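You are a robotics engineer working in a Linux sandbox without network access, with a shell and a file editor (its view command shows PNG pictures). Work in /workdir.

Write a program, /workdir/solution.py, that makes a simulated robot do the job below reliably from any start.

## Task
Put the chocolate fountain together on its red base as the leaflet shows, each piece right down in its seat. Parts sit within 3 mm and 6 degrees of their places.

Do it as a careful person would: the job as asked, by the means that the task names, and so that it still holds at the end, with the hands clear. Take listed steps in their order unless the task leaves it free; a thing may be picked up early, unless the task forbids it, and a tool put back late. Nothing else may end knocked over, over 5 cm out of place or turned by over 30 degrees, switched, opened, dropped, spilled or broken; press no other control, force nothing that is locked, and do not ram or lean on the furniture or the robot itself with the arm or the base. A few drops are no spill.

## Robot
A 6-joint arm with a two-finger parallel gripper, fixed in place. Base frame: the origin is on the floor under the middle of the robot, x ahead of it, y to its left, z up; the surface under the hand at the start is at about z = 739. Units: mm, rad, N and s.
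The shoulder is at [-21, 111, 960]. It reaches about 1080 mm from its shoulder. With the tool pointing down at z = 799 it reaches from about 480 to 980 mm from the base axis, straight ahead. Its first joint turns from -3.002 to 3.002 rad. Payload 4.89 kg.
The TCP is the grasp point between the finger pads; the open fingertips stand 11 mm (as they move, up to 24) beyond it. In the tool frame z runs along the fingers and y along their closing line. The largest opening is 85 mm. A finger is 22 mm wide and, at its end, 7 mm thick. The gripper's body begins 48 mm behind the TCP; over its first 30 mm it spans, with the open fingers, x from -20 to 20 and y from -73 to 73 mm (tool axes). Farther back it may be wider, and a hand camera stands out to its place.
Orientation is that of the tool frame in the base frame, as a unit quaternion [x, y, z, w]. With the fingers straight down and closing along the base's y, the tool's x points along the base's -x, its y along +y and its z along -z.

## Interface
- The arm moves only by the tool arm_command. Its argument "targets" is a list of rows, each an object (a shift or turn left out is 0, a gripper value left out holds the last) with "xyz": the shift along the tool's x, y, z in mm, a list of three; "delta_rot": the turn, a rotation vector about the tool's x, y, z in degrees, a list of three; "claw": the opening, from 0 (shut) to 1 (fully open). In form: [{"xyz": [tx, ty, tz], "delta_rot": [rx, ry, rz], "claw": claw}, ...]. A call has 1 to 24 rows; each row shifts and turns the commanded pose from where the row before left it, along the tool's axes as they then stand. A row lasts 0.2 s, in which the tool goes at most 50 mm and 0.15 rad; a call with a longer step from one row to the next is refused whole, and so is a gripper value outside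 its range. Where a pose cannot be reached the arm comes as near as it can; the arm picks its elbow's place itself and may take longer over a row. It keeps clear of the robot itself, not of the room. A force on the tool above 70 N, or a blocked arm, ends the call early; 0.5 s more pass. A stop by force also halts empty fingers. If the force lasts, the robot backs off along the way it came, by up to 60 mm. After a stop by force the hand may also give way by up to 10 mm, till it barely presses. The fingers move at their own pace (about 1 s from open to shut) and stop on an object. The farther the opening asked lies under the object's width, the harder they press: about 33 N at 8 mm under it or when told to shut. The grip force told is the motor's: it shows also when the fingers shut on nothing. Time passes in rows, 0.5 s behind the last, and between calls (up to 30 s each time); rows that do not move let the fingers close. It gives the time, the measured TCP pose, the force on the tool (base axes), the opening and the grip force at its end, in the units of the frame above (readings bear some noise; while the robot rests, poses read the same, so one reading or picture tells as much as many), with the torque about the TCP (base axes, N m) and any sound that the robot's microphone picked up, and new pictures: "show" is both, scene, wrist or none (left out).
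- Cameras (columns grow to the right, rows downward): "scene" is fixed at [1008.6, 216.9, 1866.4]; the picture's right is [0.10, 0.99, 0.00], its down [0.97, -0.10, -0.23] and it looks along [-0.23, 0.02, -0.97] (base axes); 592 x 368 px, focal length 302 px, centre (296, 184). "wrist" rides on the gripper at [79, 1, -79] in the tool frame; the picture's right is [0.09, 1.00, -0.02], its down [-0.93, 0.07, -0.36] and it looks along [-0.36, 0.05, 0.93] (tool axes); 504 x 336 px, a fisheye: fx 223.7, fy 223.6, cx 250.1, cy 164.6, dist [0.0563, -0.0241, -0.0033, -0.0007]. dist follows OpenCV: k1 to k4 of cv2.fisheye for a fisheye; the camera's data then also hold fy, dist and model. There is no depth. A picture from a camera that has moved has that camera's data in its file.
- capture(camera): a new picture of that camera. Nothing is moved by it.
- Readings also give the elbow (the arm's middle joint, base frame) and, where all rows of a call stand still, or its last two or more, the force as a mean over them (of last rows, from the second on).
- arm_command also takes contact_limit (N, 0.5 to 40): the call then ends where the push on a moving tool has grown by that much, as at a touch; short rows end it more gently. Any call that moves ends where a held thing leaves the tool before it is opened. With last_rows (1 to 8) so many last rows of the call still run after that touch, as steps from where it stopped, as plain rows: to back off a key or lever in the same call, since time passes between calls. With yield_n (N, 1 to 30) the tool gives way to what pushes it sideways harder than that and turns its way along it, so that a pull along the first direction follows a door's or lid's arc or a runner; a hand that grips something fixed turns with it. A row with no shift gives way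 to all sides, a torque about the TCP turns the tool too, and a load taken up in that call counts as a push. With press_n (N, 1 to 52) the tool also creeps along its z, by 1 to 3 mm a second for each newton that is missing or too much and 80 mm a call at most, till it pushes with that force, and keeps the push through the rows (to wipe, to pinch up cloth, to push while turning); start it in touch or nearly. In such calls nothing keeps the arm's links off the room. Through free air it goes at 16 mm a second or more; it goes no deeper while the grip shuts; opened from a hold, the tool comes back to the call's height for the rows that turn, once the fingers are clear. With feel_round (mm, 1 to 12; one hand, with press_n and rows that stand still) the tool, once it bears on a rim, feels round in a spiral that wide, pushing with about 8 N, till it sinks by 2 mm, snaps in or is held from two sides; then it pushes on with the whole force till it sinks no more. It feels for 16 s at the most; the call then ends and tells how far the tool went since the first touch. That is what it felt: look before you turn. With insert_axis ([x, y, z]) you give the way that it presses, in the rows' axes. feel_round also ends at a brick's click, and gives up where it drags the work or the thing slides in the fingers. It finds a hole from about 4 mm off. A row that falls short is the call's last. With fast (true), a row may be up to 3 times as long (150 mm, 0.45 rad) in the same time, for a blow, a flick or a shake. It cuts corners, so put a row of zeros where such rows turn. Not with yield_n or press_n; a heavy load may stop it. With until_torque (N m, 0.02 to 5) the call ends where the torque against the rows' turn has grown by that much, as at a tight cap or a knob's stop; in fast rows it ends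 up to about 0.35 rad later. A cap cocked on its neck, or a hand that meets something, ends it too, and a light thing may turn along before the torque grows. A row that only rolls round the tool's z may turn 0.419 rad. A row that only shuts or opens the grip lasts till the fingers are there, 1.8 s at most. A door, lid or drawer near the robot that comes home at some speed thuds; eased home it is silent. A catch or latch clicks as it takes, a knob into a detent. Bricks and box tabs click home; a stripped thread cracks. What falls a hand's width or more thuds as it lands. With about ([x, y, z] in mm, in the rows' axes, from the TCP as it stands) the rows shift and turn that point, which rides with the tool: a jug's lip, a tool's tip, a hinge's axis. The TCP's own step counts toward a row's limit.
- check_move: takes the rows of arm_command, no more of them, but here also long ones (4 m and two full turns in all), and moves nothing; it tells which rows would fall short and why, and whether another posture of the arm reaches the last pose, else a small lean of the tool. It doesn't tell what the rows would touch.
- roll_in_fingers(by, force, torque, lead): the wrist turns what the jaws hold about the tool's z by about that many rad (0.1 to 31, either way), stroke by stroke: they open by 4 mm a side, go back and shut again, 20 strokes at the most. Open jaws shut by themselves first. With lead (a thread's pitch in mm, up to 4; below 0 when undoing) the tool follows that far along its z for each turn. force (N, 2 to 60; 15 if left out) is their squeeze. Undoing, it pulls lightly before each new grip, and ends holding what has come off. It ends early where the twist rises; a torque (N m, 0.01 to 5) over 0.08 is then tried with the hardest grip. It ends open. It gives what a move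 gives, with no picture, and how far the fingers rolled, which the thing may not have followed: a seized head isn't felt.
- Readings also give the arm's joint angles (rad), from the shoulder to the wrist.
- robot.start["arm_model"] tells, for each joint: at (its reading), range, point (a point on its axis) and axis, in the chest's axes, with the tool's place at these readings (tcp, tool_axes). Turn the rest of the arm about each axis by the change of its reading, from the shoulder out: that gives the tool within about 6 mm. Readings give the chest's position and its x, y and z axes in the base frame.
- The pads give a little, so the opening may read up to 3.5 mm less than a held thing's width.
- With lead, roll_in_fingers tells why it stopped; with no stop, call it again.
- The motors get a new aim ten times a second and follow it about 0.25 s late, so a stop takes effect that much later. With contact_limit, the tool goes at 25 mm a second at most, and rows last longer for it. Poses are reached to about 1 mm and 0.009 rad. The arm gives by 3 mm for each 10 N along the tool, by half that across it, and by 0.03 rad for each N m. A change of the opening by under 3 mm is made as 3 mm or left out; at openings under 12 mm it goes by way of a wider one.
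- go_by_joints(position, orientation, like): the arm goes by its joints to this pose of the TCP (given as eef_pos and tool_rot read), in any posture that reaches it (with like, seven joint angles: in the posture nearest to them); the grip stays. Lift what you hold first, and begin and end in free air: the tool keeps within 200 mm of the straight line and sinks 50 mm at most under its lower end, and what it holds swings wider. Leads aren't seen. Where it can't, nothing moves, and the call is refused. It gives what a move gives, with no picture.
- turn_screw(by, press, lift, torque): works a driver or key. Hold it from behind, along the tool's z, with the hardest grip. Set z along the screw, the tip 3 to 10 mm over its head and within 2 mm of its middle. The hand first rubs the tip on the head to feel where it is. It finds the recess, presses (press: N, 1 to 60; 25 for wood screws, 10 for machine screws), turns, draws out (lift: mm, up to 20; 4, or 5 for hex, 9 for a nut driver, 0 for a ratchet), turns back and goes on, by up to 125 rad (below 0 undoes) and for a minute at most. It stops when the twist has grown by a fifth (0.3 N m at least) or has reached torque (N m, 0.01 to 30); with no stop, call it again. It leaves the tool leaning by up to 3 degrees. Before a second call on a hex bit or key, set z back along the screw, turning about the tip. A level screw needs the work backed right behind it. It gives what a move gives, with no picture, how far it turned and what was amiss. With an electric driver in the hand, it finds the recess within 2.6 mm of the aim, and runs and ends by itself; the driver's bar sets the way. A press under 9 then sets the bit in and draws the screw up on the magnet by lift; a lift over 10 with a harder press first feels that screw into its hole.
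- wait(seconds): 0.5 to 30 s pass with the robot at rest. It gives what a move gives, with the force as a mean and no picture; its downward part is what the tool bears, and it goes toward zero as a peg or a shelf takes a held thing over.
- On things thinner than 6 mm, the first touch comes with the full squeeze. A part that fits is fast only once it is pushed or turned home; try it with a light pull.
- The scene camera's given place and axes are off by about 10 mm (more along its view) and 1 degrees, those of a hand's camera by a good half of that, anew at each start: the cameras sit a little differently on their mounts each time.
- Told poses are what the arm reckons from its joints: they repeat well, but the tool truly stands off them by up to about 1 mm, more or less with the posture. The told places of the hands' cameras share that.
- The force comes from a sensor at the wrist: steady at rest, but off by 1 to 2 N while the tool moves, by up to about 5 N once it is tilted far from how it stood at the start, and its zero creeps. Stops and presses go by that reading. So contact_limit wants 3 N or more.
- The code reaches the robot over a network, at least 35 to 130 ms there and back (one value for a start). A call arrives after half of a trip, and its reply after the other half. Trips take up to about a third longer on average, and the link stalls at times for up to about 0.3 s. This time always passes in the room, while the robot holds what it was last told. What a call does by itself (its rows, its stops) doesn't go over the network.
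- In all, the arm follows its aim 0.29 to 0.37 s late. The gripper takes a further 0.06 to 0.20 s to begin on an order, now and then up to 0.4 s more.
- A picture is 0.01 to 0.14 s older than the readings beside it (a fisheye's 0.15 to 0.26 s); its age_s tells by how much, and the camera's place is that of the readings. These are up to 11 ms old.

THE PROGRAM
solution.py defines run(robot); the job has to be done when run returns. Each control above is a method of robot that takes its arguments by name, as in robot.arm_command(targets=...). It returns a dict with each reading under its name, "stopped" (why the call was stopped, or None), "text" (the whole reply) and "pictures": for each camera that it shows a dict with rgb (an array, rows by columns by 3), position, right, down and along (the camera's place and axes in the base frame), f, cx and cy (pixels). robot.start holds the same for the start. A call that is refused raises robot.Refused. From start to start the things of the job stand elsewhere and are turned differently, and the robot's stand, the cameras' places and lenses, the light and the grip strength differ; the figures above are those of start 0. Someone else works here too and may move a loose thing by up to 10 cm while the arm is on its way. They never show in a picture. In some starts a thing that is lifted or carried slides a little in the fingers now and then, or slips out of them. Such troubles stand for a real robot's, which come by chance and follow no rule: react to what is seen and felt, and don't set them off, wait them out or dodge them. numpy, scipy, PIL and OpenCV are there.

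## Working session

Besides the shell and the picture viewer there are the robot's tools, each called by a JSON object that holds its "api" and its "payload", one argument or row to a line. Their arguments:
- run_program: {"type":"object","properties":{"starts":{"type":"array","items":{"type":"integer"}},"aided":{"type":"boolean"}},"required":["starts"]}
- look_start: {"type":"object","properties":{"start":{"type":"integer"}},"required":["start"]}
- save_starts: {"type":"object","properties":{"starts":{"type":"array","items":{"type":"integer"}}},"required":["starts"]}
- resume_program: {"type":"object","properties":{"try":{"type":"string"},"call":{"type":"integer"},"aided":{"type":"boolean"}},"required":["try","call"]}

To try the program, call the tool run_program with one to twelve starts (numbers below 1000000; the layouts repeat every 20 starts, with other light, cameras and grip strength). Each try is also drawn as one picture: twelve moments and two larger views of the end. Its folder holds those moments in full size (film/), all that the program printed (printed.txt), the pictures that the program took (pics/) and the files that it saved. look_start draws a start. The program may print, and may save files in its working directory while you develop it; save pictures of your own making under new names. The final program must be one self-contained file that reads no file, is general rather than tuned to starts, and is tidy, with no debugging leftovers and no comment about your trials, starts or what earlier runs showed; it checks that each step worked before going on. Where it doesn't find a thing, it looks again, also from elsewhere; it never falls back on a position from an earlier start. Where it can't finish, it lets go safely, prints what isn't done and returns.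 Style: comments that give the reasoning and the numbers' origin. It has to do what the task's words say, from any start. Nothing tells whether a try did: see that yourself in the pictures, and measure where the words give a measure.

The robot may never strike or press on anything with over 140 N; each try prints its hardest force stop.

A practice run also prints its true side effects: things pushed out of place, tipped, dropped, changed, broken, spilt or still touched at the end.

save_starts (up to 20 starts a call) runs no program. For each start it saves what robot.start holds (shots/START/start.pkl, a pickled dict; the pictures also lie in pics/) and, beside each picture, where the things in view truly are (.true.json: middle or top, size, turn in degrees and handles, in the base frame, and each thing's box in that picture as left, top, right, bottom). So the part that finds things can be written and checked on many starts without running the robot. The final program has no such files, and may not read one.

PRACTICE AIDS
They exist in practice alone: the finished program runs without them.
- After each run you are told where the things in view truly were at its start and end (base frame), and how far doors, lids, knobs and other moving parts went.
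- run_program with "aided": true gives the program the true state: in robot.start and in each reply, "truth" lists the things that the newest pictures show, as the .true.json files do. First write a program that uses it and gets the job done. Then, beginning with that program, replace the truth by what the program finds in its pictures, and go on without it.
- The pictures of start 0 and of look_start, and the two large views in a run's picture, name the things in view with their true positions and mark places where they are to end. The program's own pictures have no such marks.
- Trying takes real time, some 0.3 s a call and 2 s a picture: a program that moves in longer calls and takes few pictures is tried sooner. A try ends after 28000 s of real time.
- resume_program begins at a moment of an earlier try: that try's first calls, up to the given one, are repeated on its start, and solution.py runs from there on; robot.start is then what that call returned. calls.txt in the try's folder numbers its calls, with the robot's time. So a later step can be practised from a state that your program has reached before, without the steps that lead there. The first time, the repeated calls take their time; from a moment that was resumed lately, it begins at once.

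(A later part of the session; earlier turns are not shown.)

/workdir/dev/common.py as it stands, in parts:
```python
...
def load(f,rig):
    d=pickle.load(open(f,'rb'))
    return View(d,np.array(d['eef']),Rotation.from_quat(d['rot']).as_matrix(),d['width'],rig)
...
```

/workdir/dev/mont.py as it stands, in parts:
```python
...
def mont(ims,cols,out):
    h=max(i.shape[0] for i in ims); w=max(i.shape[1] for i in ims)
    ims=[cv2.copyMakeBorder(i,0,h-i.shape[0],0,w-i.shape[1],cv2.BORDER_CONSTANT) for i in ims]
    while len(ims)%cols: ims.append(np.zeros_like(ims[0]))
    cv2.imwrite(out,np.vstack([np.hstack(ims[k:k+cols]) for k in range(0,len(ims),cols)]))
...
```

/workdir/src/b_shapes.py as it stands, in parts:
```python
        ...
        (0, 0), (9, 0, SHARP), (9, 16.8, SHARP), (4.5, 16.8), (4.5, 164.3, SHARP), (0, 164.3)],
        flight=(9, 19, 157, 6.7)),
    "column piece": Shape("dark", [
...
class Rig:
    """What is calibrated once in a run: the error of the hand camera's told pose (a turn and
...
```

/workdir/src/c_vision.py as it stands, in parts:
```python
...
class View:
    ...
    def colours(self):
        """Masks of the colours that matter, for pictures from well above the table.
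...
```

```bash
cd /workdir && cat src/c_vision.py && cat dev/common.py dev/mont.py dev/lib0.py dev/e4.py
```

```text
# ---------------------------------------------------------------------------------- seeing

def finger_reach(opening):
    """How far the fingertips stand beyond the TCP: they swing forward as they close."""
    return np.interp(opening, (0, 36, 60, 85), (24, 23, 19.5, 11))


def chroma(rgb):
    """Log ratios of red and of blue to green, which shadows leave alone, and the brightness."""
    smooth = cv2.GaussianBlur(rgb.astype(np.float32), (0, 0), 0.8)
    red, green, blue = np.moveaxis(np.log(smooth + 8), -1, 0)  # + 8 calms the noise in the dark
    return np.dstack([red - green, blue - green, smooth.mean(-1)])


class View:
    """A picture of the hand camera, with the hand's state when it was taken."""

    def __init__(self, picture, tcp, tool, opening, rig):
        self.data, self.tcp, self.tool, self.opening, self.rig = picture, tcp, tool, opening, rig
        self.rgb = picture["rgb"].astype(np.float32)
        u, _, v = np.linalg.svd(np.column_stack([picture[k] for k in ("right", "down", "along")]))
        self.told_axes = u @ v
        # Edge directions as doubled angles: an outline that lies on edges scores 1, one on
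        # plain or cluttered ground 0.  Slopes under 5 grey levels a pixel count as grain.
        dy, dx = np.gradient(cv2.GaussianBlur(self.rgb, (0, 0), 0.8), axis=(0, 1))
        self.edges = ((dx + 1j * dy) ** 2).sum(-1) / ((dx * dx + dy * dy).sum(-1) + 5.0 ** 2)

    @property
    def eye(self):
        return self.data["position"] + self.told_axes @ self.rig.mount[3:]

    @property
    def axes(self):
        return self.told_axes @ turn(self.rig.mount[:3])

    def project(self, points):
        d = self.data
        v = (points - self.eye) @ self.axes
        r = np.maximum(np.hypot(v[..., 0], v[..., 1]), 1e-9)
        t = np.minimum(np.arctan2(r, v[..., 2]), 1.4)  # beyond this the lens formula folds back
        k = t * np.polyval([*d["dist"][::-1], 1], t * t) / r
        return np.stack([d["cx"] + d["f"] * k * v[..., 0], d["cy"] + d["fy"] * k * v[..., 1]], -1)

    def shows(self, points):
        """Which points lie in the lit part of the picture and not behind a finger."""
        d, (height, width) = self.data, self.rgb.shape[:2]
        x, y = np.moveaxis(self.project(points), -1, 0)
        seen = (x > 4) & (x < width - 5) & (y > 4) & (y < height - 5)
        seen &= np.hypot(x - d["cx"], y - d["cy"]) < 0.47 * width
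        eye, way = (self.eye - self.tcp) @ self.tool, (points - self.eye) @ self.tool
        half, tip = self.opening / 2, finger_reach(self.opening)
        pad = ((-13, half - 1.5, tip - 42), (13, half + 15, tip + 2))
        links = ((-22, min(half - 6, 14), -80), (22, 75, tip - 35))
        for box, side in itertools.product((pad, links), (-1, 1)):
            t = (np.multiply(box, (1, side, 1)) - eye) / (way[..., None, :] + 1e-12)
            enter, leave = t.min(-2).max(-1), t.max(-2).min(-1)
            seen &= ~((enter < leave) & (enter < 1) & (leave > 0))
        return seen

    def lookup(self, image, pixels):
        x, y = np.moveaxis(np.rint(pixels).astype(int), -1, 0)
        return image[np.clip(y, 0, image.shape[0] - 1), np.clip(x, 0, image.shape[1] - 1)]

    def outline(self, part, others=()):
        """The part's visible edge points 2.5 px apart, their pixels and their normals."""
        eye = part.to_own(self.eye)
        spacing = 2.5 * np.linalg.norm(self.eye - part.middle) / self.data["f"]
        own, tangents = part.shape.outline(eye, spacing)
        points = part.to_world(own)
        keep = ~part.shape.hides(eye, own) & self.shows(points)
        sight = unit(part.middle - self.eye)
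        for other in others:
            reach = sum(np.hypot(p.shape.radius, p.shape.height / 2) for p in (part, other))
            if other is not part and np.linalg.norm(np.cross(other.middle - self.eye, sight)) < reach:
                keep &= ~other.shape.hides(other.to_own(self.eye), other.to_own(points))
        points = points[keep]
        pixels = self.project(points)
        along = unit(self.project(points + 0.1 * tangents[keep] @ part.axes.T) - pixels)
        return points, pixels, along[:, ::-1] * (1, -1)

    def agreement(self, pixels, normals):
        """How well the picture's edges run along an outline, point by point (-1 to 1)."""
        return (self.lookup(self.edges, pixels) * (normals @ (1, -1j)) ** 2).real

    def edge_offsets(self, pixels, normals, reach):
        """How far along each normal the best colour edge lies, and how clear it is (0 to 1)."""
        steps = np.arange(-reach - 1.5, reach + 1.6, 0.5)
        line = pixels[:, None] + steps[:, None] * normals[:, None]
        aside = (normals[:, ::-1] * (1, -1))[:, None]
        colours = sum(cv2.remap(self.rgb, (line + k * aside).astype(np.float32), None, cv2.INTER_LINEAR,
                                borderMode=cv2.BORDER_REPLICATE) for k in (-1, 0, 1)) / 3
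        colours = ndimage.gaussian_filter1d(colours, 1.0, axis=1, mode="nearest")
        slope = np.linalg.norm(colours[:, 2:] - colours[:, :-2], axis=2)
        before, here, after = slope[:, :-2], slope[:, 1:-1], slope[:, 2:]
        peak = (here > before) & (here >= after)
        at = steps[2:-2] + 0.25 * (after - before) / np.maximum(2 * here - before - after, 1e-6)
        clear = peak * here ** 2 / (here ** 2 + 8.0 ** 2)
        best = np.arange(len(line)), np.argmax(clear * np.exp(-(steps[2:-2] / reach) ** 2), axis=1)
        return np.where(peak, at, 0)[best], clear[best]

    def colours(self):
        """Masks of the colours that matter, for pictures from well above the table.

        Light and colour cast vary, so they are judged against the wood and the mat in this
        same picture.  They are loose: they only propose places for the edges to confirm.
        """
        tint = chroma(self.rgb)
        red, blue, light = np.moveaxis(tint, -1, 0)
        ground = grid_points(self.eye[:2], 400, 10, TABLE_Z).reshape(-1, 3)
        ground = ground[self.shows(ground) & (np.hypot(ground[:, 0], ground[:, 1]) > 450)]
        ground = self.lookup(tint, self.project(ground))
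        warm = ground[(ground[:, 0] - ground[:, 1] > 0.25) & (ground[:, 0] < 0.5)]
        wood = np.median(warm, axis=0) if len(warm) > 20 else (0.2, -0.4, 180)
        teal = red < min(-0.1, 0.35 * np.percentile(red, 10))
        bare = (np.hypot(red - wood[0], (blue - wood[1]) / 1.5) < 0.1) & (light > 0.65 * wood[2])
        gold = (blue < np.clip(wood[1] - 0.15, -0.65, -0.45)) & (red > 0.03) & (light < 0.62 * wood[2])
        return {"teal": teal, "wood": bare, "gold": gold & (red < 0.75),
                "red": (red > 0.55) & (light > 0.25 * wood[2]),
                "dark": (light < 0.33 * wood[2]) & (red > -0.05) & (blue > -0.6),
                "neutral": ~teal & ~bare & (red < 0.22) & (blue > -0.33) & (light > 0.2 * wood[2])}


def grid_points(centre, reach, step, z):
    line = np.arange(-reach, reach + 0.1, step)
    return np.stack(np.meshgrid(centre[0] + line, centre[1] + line, [z], indexing="ij"), -1)[:, :, 0]


def colour_share(views, colour, points):
    """For each point, the share of the views showing it in which it has that colour."""
    seen = np.array([view.shows(points) for view in views])
    hits = np.array([view.lookup(view.colours[colour], view.project(points)) for view in views])
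    return (seen & hits).sum(0) / np.maximum(seen.sum(0), 1)


def support(part, views, others=()):
    """How well the pictures bear out a pose: near 0 for a wrong one, 0.5 and up for a right one."""
    votes = np.concatenate([view.agreement(*view.outline(part, others)[1:]) for view in views])
    return votes.sum() / (len(votes) + 10)  # + 10: a handful of points proves nothing


def fit(parts, views, others=(), reaches=(4, 3, 2, 2, 1.5, 1.5), slack=5.0, sway=0.2, calibrate=False):
    """Moves the parts, and with calibrate the rig too, till their outlines lie on the edges.

    This is Gauss-Newton with edges sought within reaches (px); slack (mm) and sway (rad) say
    how far the given poses are trusted.
    """
    rig, size = views[0].rig, 7 + 6 * len(parts)
    # The task gives the mount's error as some 0.6 degrees and 6 mm; sizes vary by some percent.
    spread = np.r_[np.repeat((0.015, 6, 0.05), (3, 3, 1)) * (1 if calibrate else 1e-6),
                   np.tile((slack, slack, slack, sway, sway, 0.5), len(parts))]
    moved = np.zeros(size)
    for reach in reaches:
        matrix, pull = np.diag(spread ** -2.0), -moved / spread ** 2
        for view, (i, part) in itertools.product(views, enumerate(parts)):
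            points, pixels, normals = view.outline(part, others)
            if len(points) < 8:
                continue
            offsets, clear = view.edge_offsets(pixels, normals, reach)
            weights = 2 * clear / (1 + (3 * offsets / reach) ** 2)  # a clear edge is good to 0.7 px
            slope = np.column_stack([((view.project(points + 0.01 * d) - pixels) * normals).sum(1) / 0.01
                                     for d in np.eye(3)])
            arms = points - part.middle
            jacobian = np.column_stack([np.cross(slope, points - view.eye) @ view.axes, -slope @ view.told_axes,
                                        (slope * arms).sum(1) / rig.scale, slope, np.cross(arms, slope) @ part.axes])
            index = np.r_[:7, 7 + 6 * i:13 + 6 * i]
            matrix[np.ix_(index, index)] += jacobian.T @ (jacobian * weights[:, None])
            pull[index] += jacobian.T @ (weights * offsets)
        step = spread * np.linalg.solve(matrix * np.outer(spread, spread), pull * spread)
        moved += step
        if calibrate:
            rig.mount, rig.scale = rig.mount + step[:6], rig.scale + step[6]
        for part, change in zip(parts, step[7:].reshape(-1, 6)):
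            part.middle, part.axes = part.middle + change[:3], part.axes @ turn(change[3:])


def slide(part, views, others, across, up):
    """The best shift of a part within across and up (mm), as (support, shifted part)."""
    pixel = min(np.linalg.norm(view.eye - part.middle) / view.data["f"] for view in views)
    xy, z = (np.linspace(-r, r, 2 * int(r / pixel / 1.3) + 1) * (r > 1.3 * pixel) for r in (across, up))
    shifts = np.stack(np.meshgrid(xy, xy, z), -1).reshape(-1, 3)
    votes, count = np.zeros(len(shifts)), 10
    for view in views:
        _, pixels, normals = view.outline(part, others)
        thin = len(pixels) // 150 + 1
        # Over a short way the outline only shifts in the picture, and many shifts look alike.
        moves = np.rint(view.project(part.middle + shifts) - view.project(part.middle)) @ (1, 1j)
        moves, which = np.unique(moves, return_inverse=True)
        moved = pixels[::thin] + np.column_stack([moves.real, moves.imag])[:, None]
        votes += thin * view.agreement(moved, normals[::thin]).sum(1)[which]
        count += len(pixels)
    return votes.max() / count, part.posed(part.middle + shifts[votes.argmax()], part.axes)


def best_pose(guesses, views, others, across, up, keep=3):
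    """Slides each guess to its best place, fits the most promising, and gives (support, part)."""
    found = []
    for _, part in sorted((slide(g, views, others, across, up) for g in guesses), key=first)[-keep:]:
        fit([part], views, others)
        found.append((support(part, views, others), part))
    return max(found, key=first)


def tipped(tilts, count):
    """Axes tipped by each of the tilts (degrees) in count directions."""
    return [turn(heading(a) * rad(t)) for t in tilts
            for a in np.linspace(0, 2 * np.pi, count if t % 180 else 1, endpoint=False)]


def spun(axes, shape):
    """The auger's flight makes its turn about its own axis matter."""
    return [a @ turn(UP * s) for a in axes for s in (rad(np.arange(0, 360, 60)) if shape.flight else [0])]


import sys,pickle,glob,json,time,os; sys.path.insert(0,'dev')
os.environ['OMP_NUM_THREADS']='1'; os.environ['OPENBLAS_NUM_THREADS']='1'
for f in sorted(glob.glob('src/[a-y]*.py')): exec(compile(open(f).read(),f,'exec'))
from mont import mont
np.set_printoptions(suppress=True,linewidth=200,precision=2)
short={'fountain motor base':'base','fountain basin':'basin','fountain auger':'auger','column piece':'column piece','large fountain tier':'large tier','medium fountain tier':'medium tier','small fountain tier':'small tier','fountain crown':'crown'}
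def load(f,rig):
    d=pickle.load(open(f,'rb'))
    return View(d,np.array(d['eef']),Rotation.from_quat(d['rot']).as_matrix(),d['width'],rig)
def overlay(v,parts,others=(),size=500,crop=True):
    pxs=[v.outline(p,others)[1] for p in parts]; px=np.vstack(pxs)
    if crop and len(px): lo=np.maximum(px.min(0)-12,0).astype(int); hi=(px.max(0)+12).astype(int)
    else: lo=np.array([0,0]); hi=np.array(v.rgb.shape[1::-1])
    S=size/(hi-lo).max()
    im=cv2.resize(v.data['rgb'][lo[1]:hi[1],lo[0]:hi[0],::-1],None,fx=S,fy=S,interpolation=cv2.INTER_CUBIC)
    for q in px: cv2.circle(im,tuple(np.round((q-lo+0.5)*S-0.5).astype(int)),1 if S>1.8 else 0,(0,255,0),-1)
    return im
import sys,pickle,cv2,numpy as np
def mont(ims,cols,out):
    h=max(i.shape[0] for i in ims); w=max(i.shape[1] for i in ims)
    ims=[cv2.copyMakeBorder(i,0,h-i.shape[0],0,w-i.shape[1],cv2.BORDER_CONSTANT) for i in ims]
    while len(ims)%cols: ims.append(np.zeros_like(ims[0]))
    cv2.imwrite(out,np.vstack([np.hstack(ims[k:k+cols]) for k in range(0,len(ims),cols)]))
if __name__=='__main__':
    d=sys.argv[1]; sc=float(sys.argv[2]); cols=int(sys.argv[3]); ims=[]
    for n in sys.argv[4:]:
        im=pickle.load(open(f'{d}/cap_{n}.pkl','rb'))['rgb'][:,:,::-1]
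        im=cv2.resize(im,None,fx=sc,fy=sc,interpolation=cv2.INTER_CUBIC); cv2.putText(im,n,(5,20),0,0.7,(0,0,255),2); ims.append(im)
    mont(ims,cols,'dev/a.png')
import numpy as np, cv2, pickle
from scipy.spatial.transform import Rotation as Rot
D=np.radians
def unit(v):
    v=np.asarray(v,float); return v/np.linalg.norm(v)
def turn(v): return Rot.from_rotvec(v).as_matrix()

class Arm:
    def __init__(s, robot):
        s.r=robot; s.last=robot.start
    @property
    def p(s): return np.array(s.last['eef_pos'],float)
    @property
    def R(s): return Rot.from_quat(s.last['tool_rot']).as_matrix()
    def rows(s,p,R,step=45,astep=0.14):
        p0=s.p; R0=s.R
        rv=Rot.from_matrix(R0.T@R).as_rotvec()
        n=max(1,int(np.ceil(max(np.linalg.norm(p-p0)/step,np.linalg.norm(rv)/astep))))
        out=[]; Rc=R0
        for i in range(n):
            out.append({'xyz':(Rc.T@(p-p0)/n).tolist(),'delta_rot':np.degrees(rv/n).tolist()})
            Rc=Rc@Rot.from_rotvec(rv/n).as_matrix()
        return out
    def go(s,p=None,R=None,step=45,claw=None,v=False,**kw):
        p=s.p if p is None else np.asarray(p,float); R=s.R if R is None else R
        c=s.r.check_move(targets=s.rows(p,R,1000,3))['text']
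        if 'every row' not in c:
            print('UNREACH',p.round(),c); return False
        rows=s.rows(p,R,step)
        if claw is not None: rows[0]['claw']=claw
        for i in range(0,len(rows),24):
            s.last=s.r.arm_command(targets=rows[i:i+24],**kw)
            if s.last['stopped']:
                print('STOP',s.last['stopped'],s.p,s.last['ft_force']); return False
        if v or np.linalg.norm(s.p-p)>2 or np.linalg.norm(s.last['ft_force'])>6:
            print('go',p.round(1),'err',(s.p-p).round(2),np.degrees(Rot.from_matrix(s.R@R.T).as_rotvec()).round(2),'F',s.last['ft_force'],'w',s.last['grip_width'],'t',s.last['time'])
        return True
    def claw(s,c):
        s.last=s.r.arm_command(targets=[{'claw':c}]); print('claw',c,s.last['grip_width'],s.last['finger_force'],s.last['ft_force'])
    def wait(s,t=0.5):
        s.last=s.r.wait(seconds=t); return s.last
    def snap(s,name,cam='wrist'):
        s.wait()
        c=s.r.capture(camera=cam)
        d=dict(c['pictures'][cam]); d['eef']=s.last['eef_pos']; d['rot']=s.last['tool_rot']; d['truth']=c.get('truth'); d['width']=s.last['grip_width']
        pickle.dump(d,open(f'cap_{name}.pkl','wb'))
        return d

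def frame(z,x):
    z=unit(z); x=np.asarray(x,float); x=unit(x-z*(x@z)); return np.column_stack([x,np.cross(z,x),z])
def down(az,tilt=0):
    d=np.array([np.cos(az),np.sin(az),0]); up=np.array([0,0,1.])
    return frame(d*np.sin(tilt)-up*np.cos(tilt),-d*np.cos(tilt)-up*np.sin(tilt))
def run(robot):
    a=Arm(robot)
    pickle.dump(robot.start,open('start.pkl','wb'))
    B=np.array([t for t in robot.start['truth'] if t['name']=='fountain motor base'][0]['centre'])
    phi=np.arctan2(B[1],B[0]); H=lambda az:np.array([np.cos(az),np.sin(az),0]); U=np.array([0,0,1.])
    B[2]=0
    a.go([a.p[0],a.p[1],1090])
    for k,d in enumerate((24,0,-24)):
        a.go(H(phi+D(d))*730+U*1090,down(phi+D(d),D(-14))); a.snap(f's{k}')
    for k,(az,th,back,side,z) in enumerate([(70,35,90,30,990),(100,0,-20,40,990),(0,0,20,-70,990),(0,40,100,0,1000),(-50,35,80,0,1000),(-100,0,-20,-40,990)]):
        az=phi+D(az)
        if a.go(B-H(az)*back+H(az+np.pi/2)*side+U*z,down(az,D(th))): a.snap(f'c{k}')
```

```bash
cd /workdir && cat dev/e3.py; ls runs runs/009_start20 runs/007_start13; ls dev
```

```text
def run(robot):
    a=Arm(robot)
    def truth(n,near=None):
        T=robot.capture(camera='scene')['truth']
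        c=[t for t in T if t['name']==n] or [t for t in robot.start['truth'] if t['name']==n]
        if near is not None: c.sort(key=lambda t:np.hypot(t['centre'][0]-near[0],t['centre'][1]-near[1]))
        return c[0]
    U=np.array([0,0,1.])
    B=np.array([735.95,-34.72,753.3])
    a.go([a.p[0],a.p[1],1090]); a.go([700,-100,1090])
    def job(name,nm,foot,az,th,gz,gh,seat,hover,op=0.72):
        t=truth(name,foot); print('==',nm,t['centre'],t['foot_top_z'])
        foot=np.array(foot,float)
        if np.hypot(*(foot[:2]-t['centre'][:2]))>2: foot=np.array([*t['centre'][:2],t['foot_top_z'][0]+0.3])
        R=down(D(az),D(th)); p=foot+U*gh-R[:,2]*gz
        a.go([p[0],p[1],1070],R,claw=op); a.go(p+U*60); a.go(p+U*50); a.snap(nm+'_pre'); a.go(p,R,step=10); a.go(p,R,v=True); a.snap(nm+'_at'); a.claw(0)
        a.go(p+U*30,R,step=10); a.go([p[0],p[1],1070],R)
        R=down(0,D(th)); q=B+U*(seat+gh)-R[:,2]*gz
        a.go([q[0],q[1],1070],R); h=q+U*(hover-seat); a.go(h+U*10,R); a.go(h,R); a.snap(nm+'_hover'); print('weight',a.last['mean force'],a.last['torque'],a.p-h)
        if hover-seat>30:
            a.go(q+U*20,R,step=4,contact_limit=5,v=True); a.snap(nm+'_low')
        a.go(q-U*3,R,step=1.2,contact_limit=5,v=True); a.wait(); print('seat',a.p-q,a.last['mean force'],a.last['torque'])
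        a.claw(op); a.snap(nm+'_done')
        a.go(a.p-R[:,2]*50,R); a.snap(nm+'_back'); a.go([a.p[0],a.p[1],1070],R)
        for t in robot.capture(camera='scene')['truth']:
            if np.hypot(t['centre'][0]-B[0],t['centre'][1]-B[1])<60 and 'size' in t and t['name'] in(name,'fountain auger'): print('   ',t['name'],t['centre'],t['foot_top_z'],t['tilt'])
    job('fountain basin','basin',(612.6,-318.6,753.3),0,0,11,20,55.5,90)
    job('fountain auger','auger',(578.9,24.5,753.3),0,0,0,135,65.4,90,0.5)
    job('column piece','c1',(694.7,-200.9,753.3),-60,42,11,30,72.8,240)
    job('large fountain tier','L',(697.25,352.8,753.3),80,42,11,38.5,105,240)
    job('column piece','c2',(850.2,303.8,753.3),25,42,11,30,131,240)
    job('medium fountain tier','M',(778.6,155.1,753.3),20,42,11,38.5,163,240)
    job('column piece','c3',(803,-229,742.3),0,42,11,30,190,240)
    job('small fountain tier','S',(576.1,-148.8,753.3),0,0,11,34.5,222,245)
    job('fountain crown','crown',(799,-316.7,742.3),0,0,11,28,248,270,0.9)
runs:
003_start1
004_start1
005_start13
006_start13
007_start13
008_start13
009_start20
009_start21
009_start22
009_start23
009_start24
009_start25
009_start26
009_start27
009_start28
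009_start29

runs/007_start13:
calls.txt
cap_L_at.pkl
cap_L_back.pkl
cap_L_done.pkl
cap_L_hover.pkl
cap_L_low.pkl
cap_L_pre.pkl
cap_M_at.pkl
cap_M_back.pkl
cap_M_done.pkl
cap_M_hover.pkl
cap_M_low.pkl
cap_M_pre.pkl
cap_S_at.pkl
cap_S_back.pkl
cap_S_done.pkl
cap_S_hover.pkl
cap_S_pre.pkl
cap_auger_at.pkl
cap_auger_back.pkl
cap_auger_done.pkl
cap_auger_hover.pkl
cap_auger_pre.pkl
cap_basin_at.pkl
cap_basin_back.pkl
cap_basin_done.pkl
cap_basin_hover.pkl
cap_basin_low.pkl
cap_basin_pre.pkl
cap_c1_at.pkl
cap_c1_back.pkl
cap_c1_done.pkl
cap_c1_hover.pkl
cap_c1_low.pkl
cap_c1_pre.pkl
cap_c2_at.pkl
cap_c2_back.pkl
cap_c2_done.pkl
cap_c2_hover.pkl
cap_c2_low.pkl
cap_c2_pre.pkl
cap_c3_at.pkl
cap_c3_back.pkl
cap_c3_done.pkl
cap_c3_hover.pkl
cap_c3_low.pkl
cap_c3_pre.pkl
cap_crown_at.pkl
cap_crown_back.pkl
cap_crown_done.pkl
cap_crown_hover.pkl
cap_crown_pre.pkl
film
film.png
pics
printed.txt
solution.py

runs/009_start20:
calls.txt
cap_c0.pkl
cap_c1.pkl
cap_c2.pkl
cap_c3.pkl
cap_c4.pkl
cap_c5.pkl
cap_s0.pkl
cap_s1.pkl
cap_s2.pkl
film
film.png
pics
printed.txt
solution.py
start.pkl
a.png
b.png
cal0.py
colours.py
common.py
e1.py
e2.py
e3.py
e4.py
fitshape.py
helix.py
lib0.py
m0.png
m1.png
m2.png
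m3.png
mont.py
prof.py
shapes0.py
```

View /workdir/start0/pics/000_scene.png

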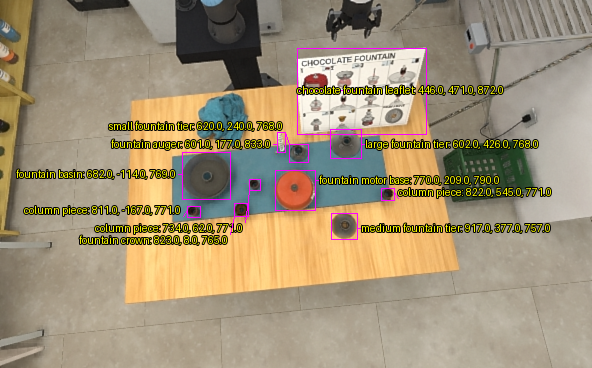

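```bash
cd /workdir && python3 dev/mont.py runs/009_start24 1 3 s0 s1 s2 c0 c1 c2 c3 c4 c5; python3 -c "
import pickle
s=pickle.load(open('runs/009_start24/start.pkl','rb'))
print(s.keys())
for t in s['truth']: print(t)
print(s['arm_model'])
print({k:v for k,v in s['pictures']['scene'].items() if k!='rgb'})
print({k:v for k,v in s['pictures']['wrist'].items() if k!='rgb'})
"
```

```text
dict_keys(['stopped', 'text', 'time', 'eef_pos', 'tool_rot', 'ft_force', 'torque', 'grip_width', 'finger_force', 'joint angles', 'elbow', 'chest position', 'chest axes', 'truth', 'pictures', 'arm_model'])
{'name': 'fountain motor base', 'centre': [670.0, -126.0, 792.0], 'size': [150.0, 150.0, 80.0], 'yaw': 148.0, 'tilt': 0, 'foot_top_z': [752.0, 832.0]}
{'name': 'fountain basin', 'centre': [541.0, -418.0, 771.0], 'size': [178.0, 178.0, 37.0], 'yaw': 125.0, 'tilt': 0, 'foot_top_z': [752.0, 789.0]}
{'name': 'fountain auger', 'centre': [531.0, -103.0, 834.0], 'size': [18.0, 18.0, 165.0], 'yaw': 135.0, 'tilt': 0, 'foot_top_z': [752.0, 916.0]}
{'name': 'column piece', 'centre': [667.0, -279.0, 772.0], 'size': [36.0, 36.0, 41.0], 'yaw': -99.0, 'tilt': 0, 'foot_top_z': [752.0, 793.0]}
{'name': 'large fountain tier', 'centre': [629.0, 105.0, 770.0], 'size': [120.0, 120.0, 36.0], 'yaw': -19.0, 'tilt': 0, 'foot_top_z': [752.0, 788.0]}
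{'name': 'column piece', 'centre': [869.0, 282.0, 759.0], 'size': [36.0, 36.0, 41.0], 'yaw': 162.0, 'tilt': 90, 'foot_top_z': [734.0, 784.0]}
{'name': 'medium fountain tier', 'centre': [843.0, 48.0, 766.0], 'size': [97.0, 97.0, 36.0], 'yaw': 153.0, 'tilt': 10, 'foot_top_z': [738.0, 793.0]}
{'name': 'column piece', 'centre': [746.0, -360.0, 761.0], 'size': [36.0, 36.0, 41.0], 'yaw': 171.0, 'tilt': 0, 'foot_top_z': [741.0, 782.0]}
{'name': 'small fountain tier', 'centre': [522.0, -254.0, 770.0], 'size': [73.0, 73.0, 36.0], 'yaw': 35.0, 'tilt': 0, 'foot_top_z': [752.0, 788.0]}
{'name': 'fountain crown', 'centre': [697.0, -579.0, 756.0], 'size': [51.0, 51.0, 30.0], 'yaw': -61.0, 'tilt': 0, 'foot_top_z': [741.0, 771.0]}
{'name': 'teal parts board', 'centre': [635.0, -144.0, 753.0], 'size': [823.0, 262.0, 25.0], 'yaw': 76.0, 'tilt': 0, 'foot_top_z': [741.0, 766.0]}
{'name': 'teal t-shirt', 'centre': [324.0, -285.0, 774.0], 'corners': [[263.0, -190.0, 743.0], [238.0, -312.0, 743.0], [347.0, -406.0, 742.0], [442.0, -275.0, 748.0]], 'top_z': 852.0, 'own_corners': [[301.0, -269.0, 774.0], [312.0, -318.0, 742.0], [363.0, -232.0, 742.0], [347.0, -406.0, 742.0]], 'lies_open': 0.18, 'neck': [367.0, -318.0, 742.0]}
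{'at': [-0.6154, 0.01222, 0.0, 1.65876, 1.67115, 1.57184, -0.61593], 'range': [[-2.96706, 2.96706], [-1.65806, 1.95477], [0.0, 0.0], [0.03491, 2.86234], [-1.15192, 4.76475], [-2.96706, 2.96706], [-3.05433, 3.05433]], 'point': [[60.0, 0.0, 0.0], [139.7, 112.7, 0.0], [139.7, 112.7, 0.0], [68.3, 2.7, 425.0], [386.8, -222.5, 385.8], [460.1, -118.8, 385.8], [541.7, -176.6, 285.8]], 'axis': [[0.0, 0.0, 1.0], [0.5773, 0.8165, 0.0], [0.0, 0.0, 0.0], [0.5773, 0.8165, 0.0], [-0.5773, -0.8165, 0.0], [-0.8165, 0.5773, -0.0002], [-0.0004, -0.001, -1.0]], 'slides': [False, False, False, False, False, False, False], 'tcp': [541.6, -176.7, 143.8], 'tool_axes': [[-1.0, -0.0004, 0.0004], [-0.0004, 1.0, -0.001], [-0.0004, -0.001, -1.0]]}
{'position': array([1072.1,  -58.2, 1882. ]), 'right': array([-0.018 ,  0.9998,  0.    ]), 'down': array([ 0.9552,  0.0172, -0.2956]), 'along': array([-0.2955, -0.0053, -0.9553]), 'f': 459.2, 'cx': 296.0, 'cy': 184.0, 'age_s': 0.089}
{'position': array([ 457.1, -178.4, 1181.2]), 'right': array([ 0.0208,  0.9991, -0.0366]), 'down': array([ 0.9067, -0.0034,  0.4219]), 'along': array([ 0.4214, -0.0419, -0.906 ]), 'f': 239.3, 'cx': 252.7, 'cy': 167.1, 'fy': 239.1, 'dist': array([ 0.0298, -0.0179, -0.0009,  0.0001]), 'model': 'fisheye', 'age_s': 0.237}
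```

View /workdir/dev/a.png

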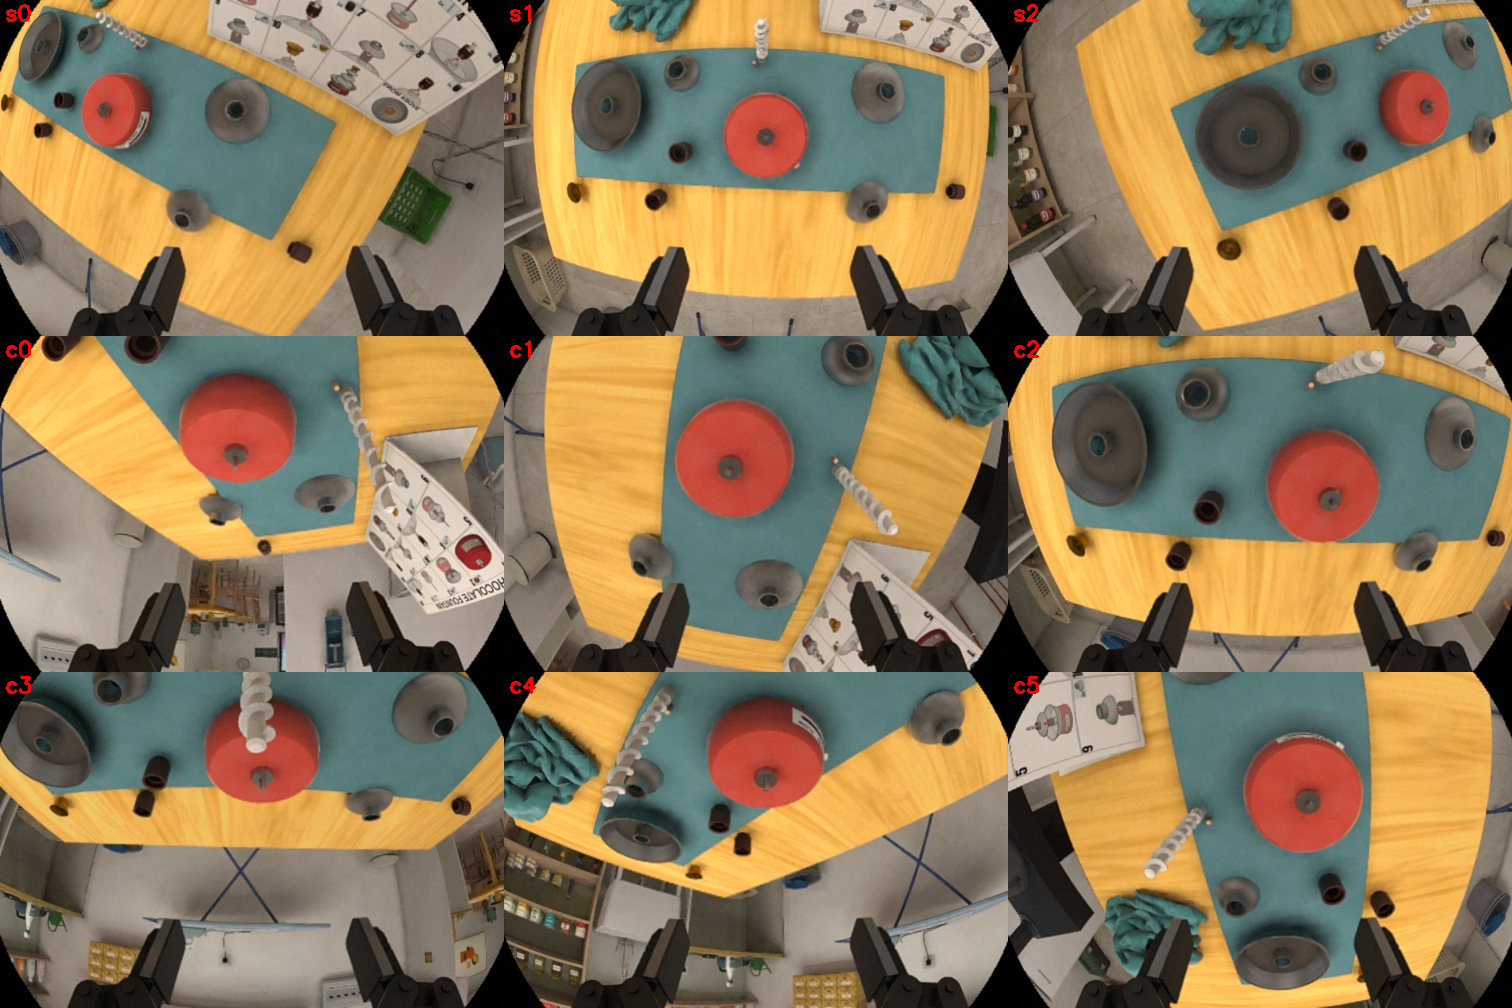

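```bash
cd /workdir && sed -i 's/flight=(9, 19, 157, 6.7)/flight=(9, 19, 157, 7.02)/' src/b_shapes.py && cat > dev/masks.py <<'E'
exec(open('dev/common.py').read())
ims=[]
pal={'teal':(128,128,0),'wood':(150,220,255),'neutral':(200,200,200),'dark':(255,0,255),'gold':(0,255,0),'red':(0,0,255)}
for s in map(int,sys.argv[1:]):
    rig=Rig(); v=load(f'runs/009_start{s}/cap_s1.pkl',rig)
    im=np.zeros_like(v.data['rgb'])
    for k,c in pal.items(): im[v.colours[k]]=c
    ims+= [v.data['rgb'][:260,:,::-1],im[:260]]
mont(ims,4,'dev/a.png')
E
python3 dev/masks.py 20 21 22 23 24 25 26 27 28 29
```

```text
(no output)
```

View /workdir/dev/a.png

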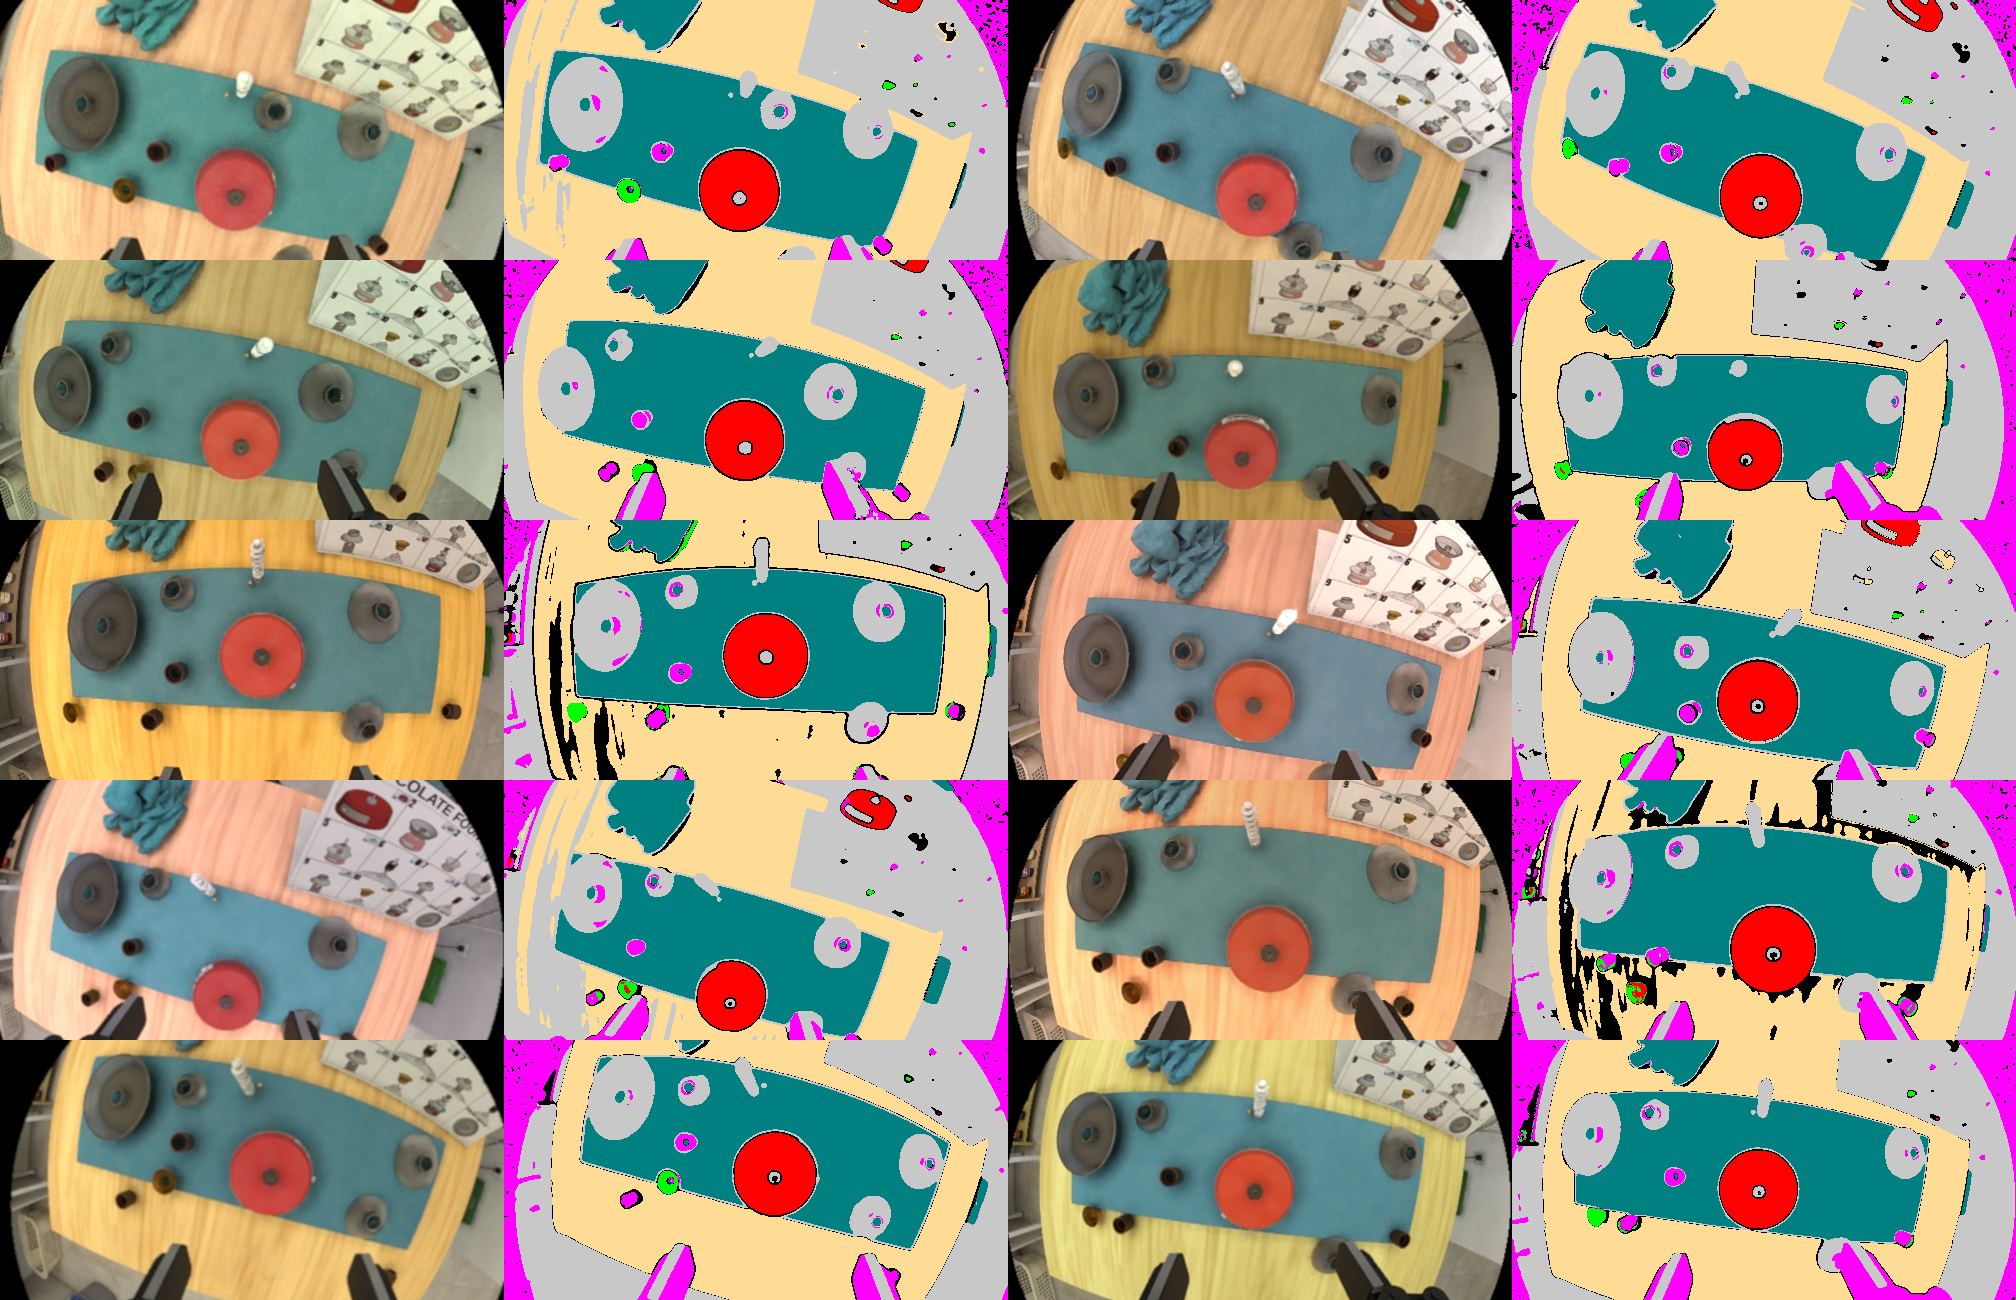

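```bash
cd /workdir && python3 - <<'E'
import json,glob,numpy as np
for s in range(20):
    T=json.load(open(glob.glob(f'shots/{s}/pics/*scene.true.json')[0]))
    T=T if isinstance(T,list) else T.get('things',T)
    g=lambda n:[t for t in T if n in t['name']]
    b=g('motor base'); l=g('leaflet'); m=g('board'); c=g('shirt')
    print(s,b and b[0]['centre'],'| L',l and (l[0]['centre'],l[0]['size'],l[0]['yaw'],l[0]['tilt']),'| M',m and (m[0]['centre'],m[0]['size'],m[0]['yaw']),[ (t['centre'],t['yaw']) for t in g('column') if t['tilt']>45])
E
```

```text
0 [770.0, 209.0, 790.0] | L ([446.0, 471.0, 872.0], [420.0, 193.0, 265.0], 89.0, 0) | M [] []
1 [754.0, 208.0, 796.0] | L ([427.0, 468.0, 875.0], [420.0, 193.0, 265.0], 86.0, 0) | M [] []
2 [804.0, 48.0, 800.0] | L ([545.0, 403.0, 881.0], [420.0, 193.0, 265.0], 75.0, 0) | M [] []
3 [806.0, -108.0, 798.0] | L [] | M [] []
4 [670.0, -126.0, 792.0] | L [] | M [] [([869.0, 282.0, 759.0], 162.0)]
5 [751.0, -104.0, 795.0] | L ([535.0, 227.0, 876.0], [420.0, 193.0, 265.0], 79.0, 0) | M [] []
6 [820.0, 104.0, 785.0] | L ([476.0, 384.0, 866.0], [420.0, 193.0, 265.0], 90.0, 0) | M [] []
7 [743.0, 106.0, 798.0] | L [] | M ([653.0, 63.0, 758.0], [858.0, 273.0, 26.0], 90.0) []
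8 [716.0, 134.0, 786.0] | L [] | M ([662.0, 73.0, 745.0], [872.0, 277.0, 27.0], 88.0) [([898.0, 480.0, 751.0], -91.0)]
9 [659.0, 294.0, 799.0] | L [] | M [] []
10 [683.0, 160.0, 800.0] | L ([359.0, 473.0, 880.0], [420.0, 193.0, 265.0], 98.0, 0) | M [] []
11 [869.0, -63.0, 792.0] | L [] | M [] []
12 [636.0, 428.0, 803.0] | L ([252.0, 635.0, 881.0], [420.0, 193.0, 265.0], 102.0, 0) | M [] []
13 [736.0, -35.0, 794.0] | L ([457.0, 319.0, 875.0], [420.0, 193.0, 265.0], 81.0, 0) | M ([677.0, -13.0, 755.0], [825.0, 262.0, 25.0], 80.0) []
14 [650.0, -34.0, 795.0] | L [] | M ([633.0, -32.0, 756.0], [829.0, 264.0, 25.0], 82.0) []
15 [811.0, 173.0, 790.0] | L ([437.0, 324.0, 868.0], [420.0, 193.0, 265.0], 96.0, 0) | M [] []
16 [713.0, 115.0, 793.0] | L [] | M ([649.0, 29.0, 755.0], [820.0, 261.0, 25.0], 88.0) []
17 [815.0, 235.0, 799.0] | L [] | M [] []
18 [661.0, 344.0, 785.0] | L [] | M [] []
19 [735.0, 129.0, 790.0] | L ([380.0, 472.0, 872.0], [420.0, 193.0, 265.0], 92.0, 0) | M ([677.0, 115.0, 752.0], [815.0, 259.0, 25.0], 91.0) []
```

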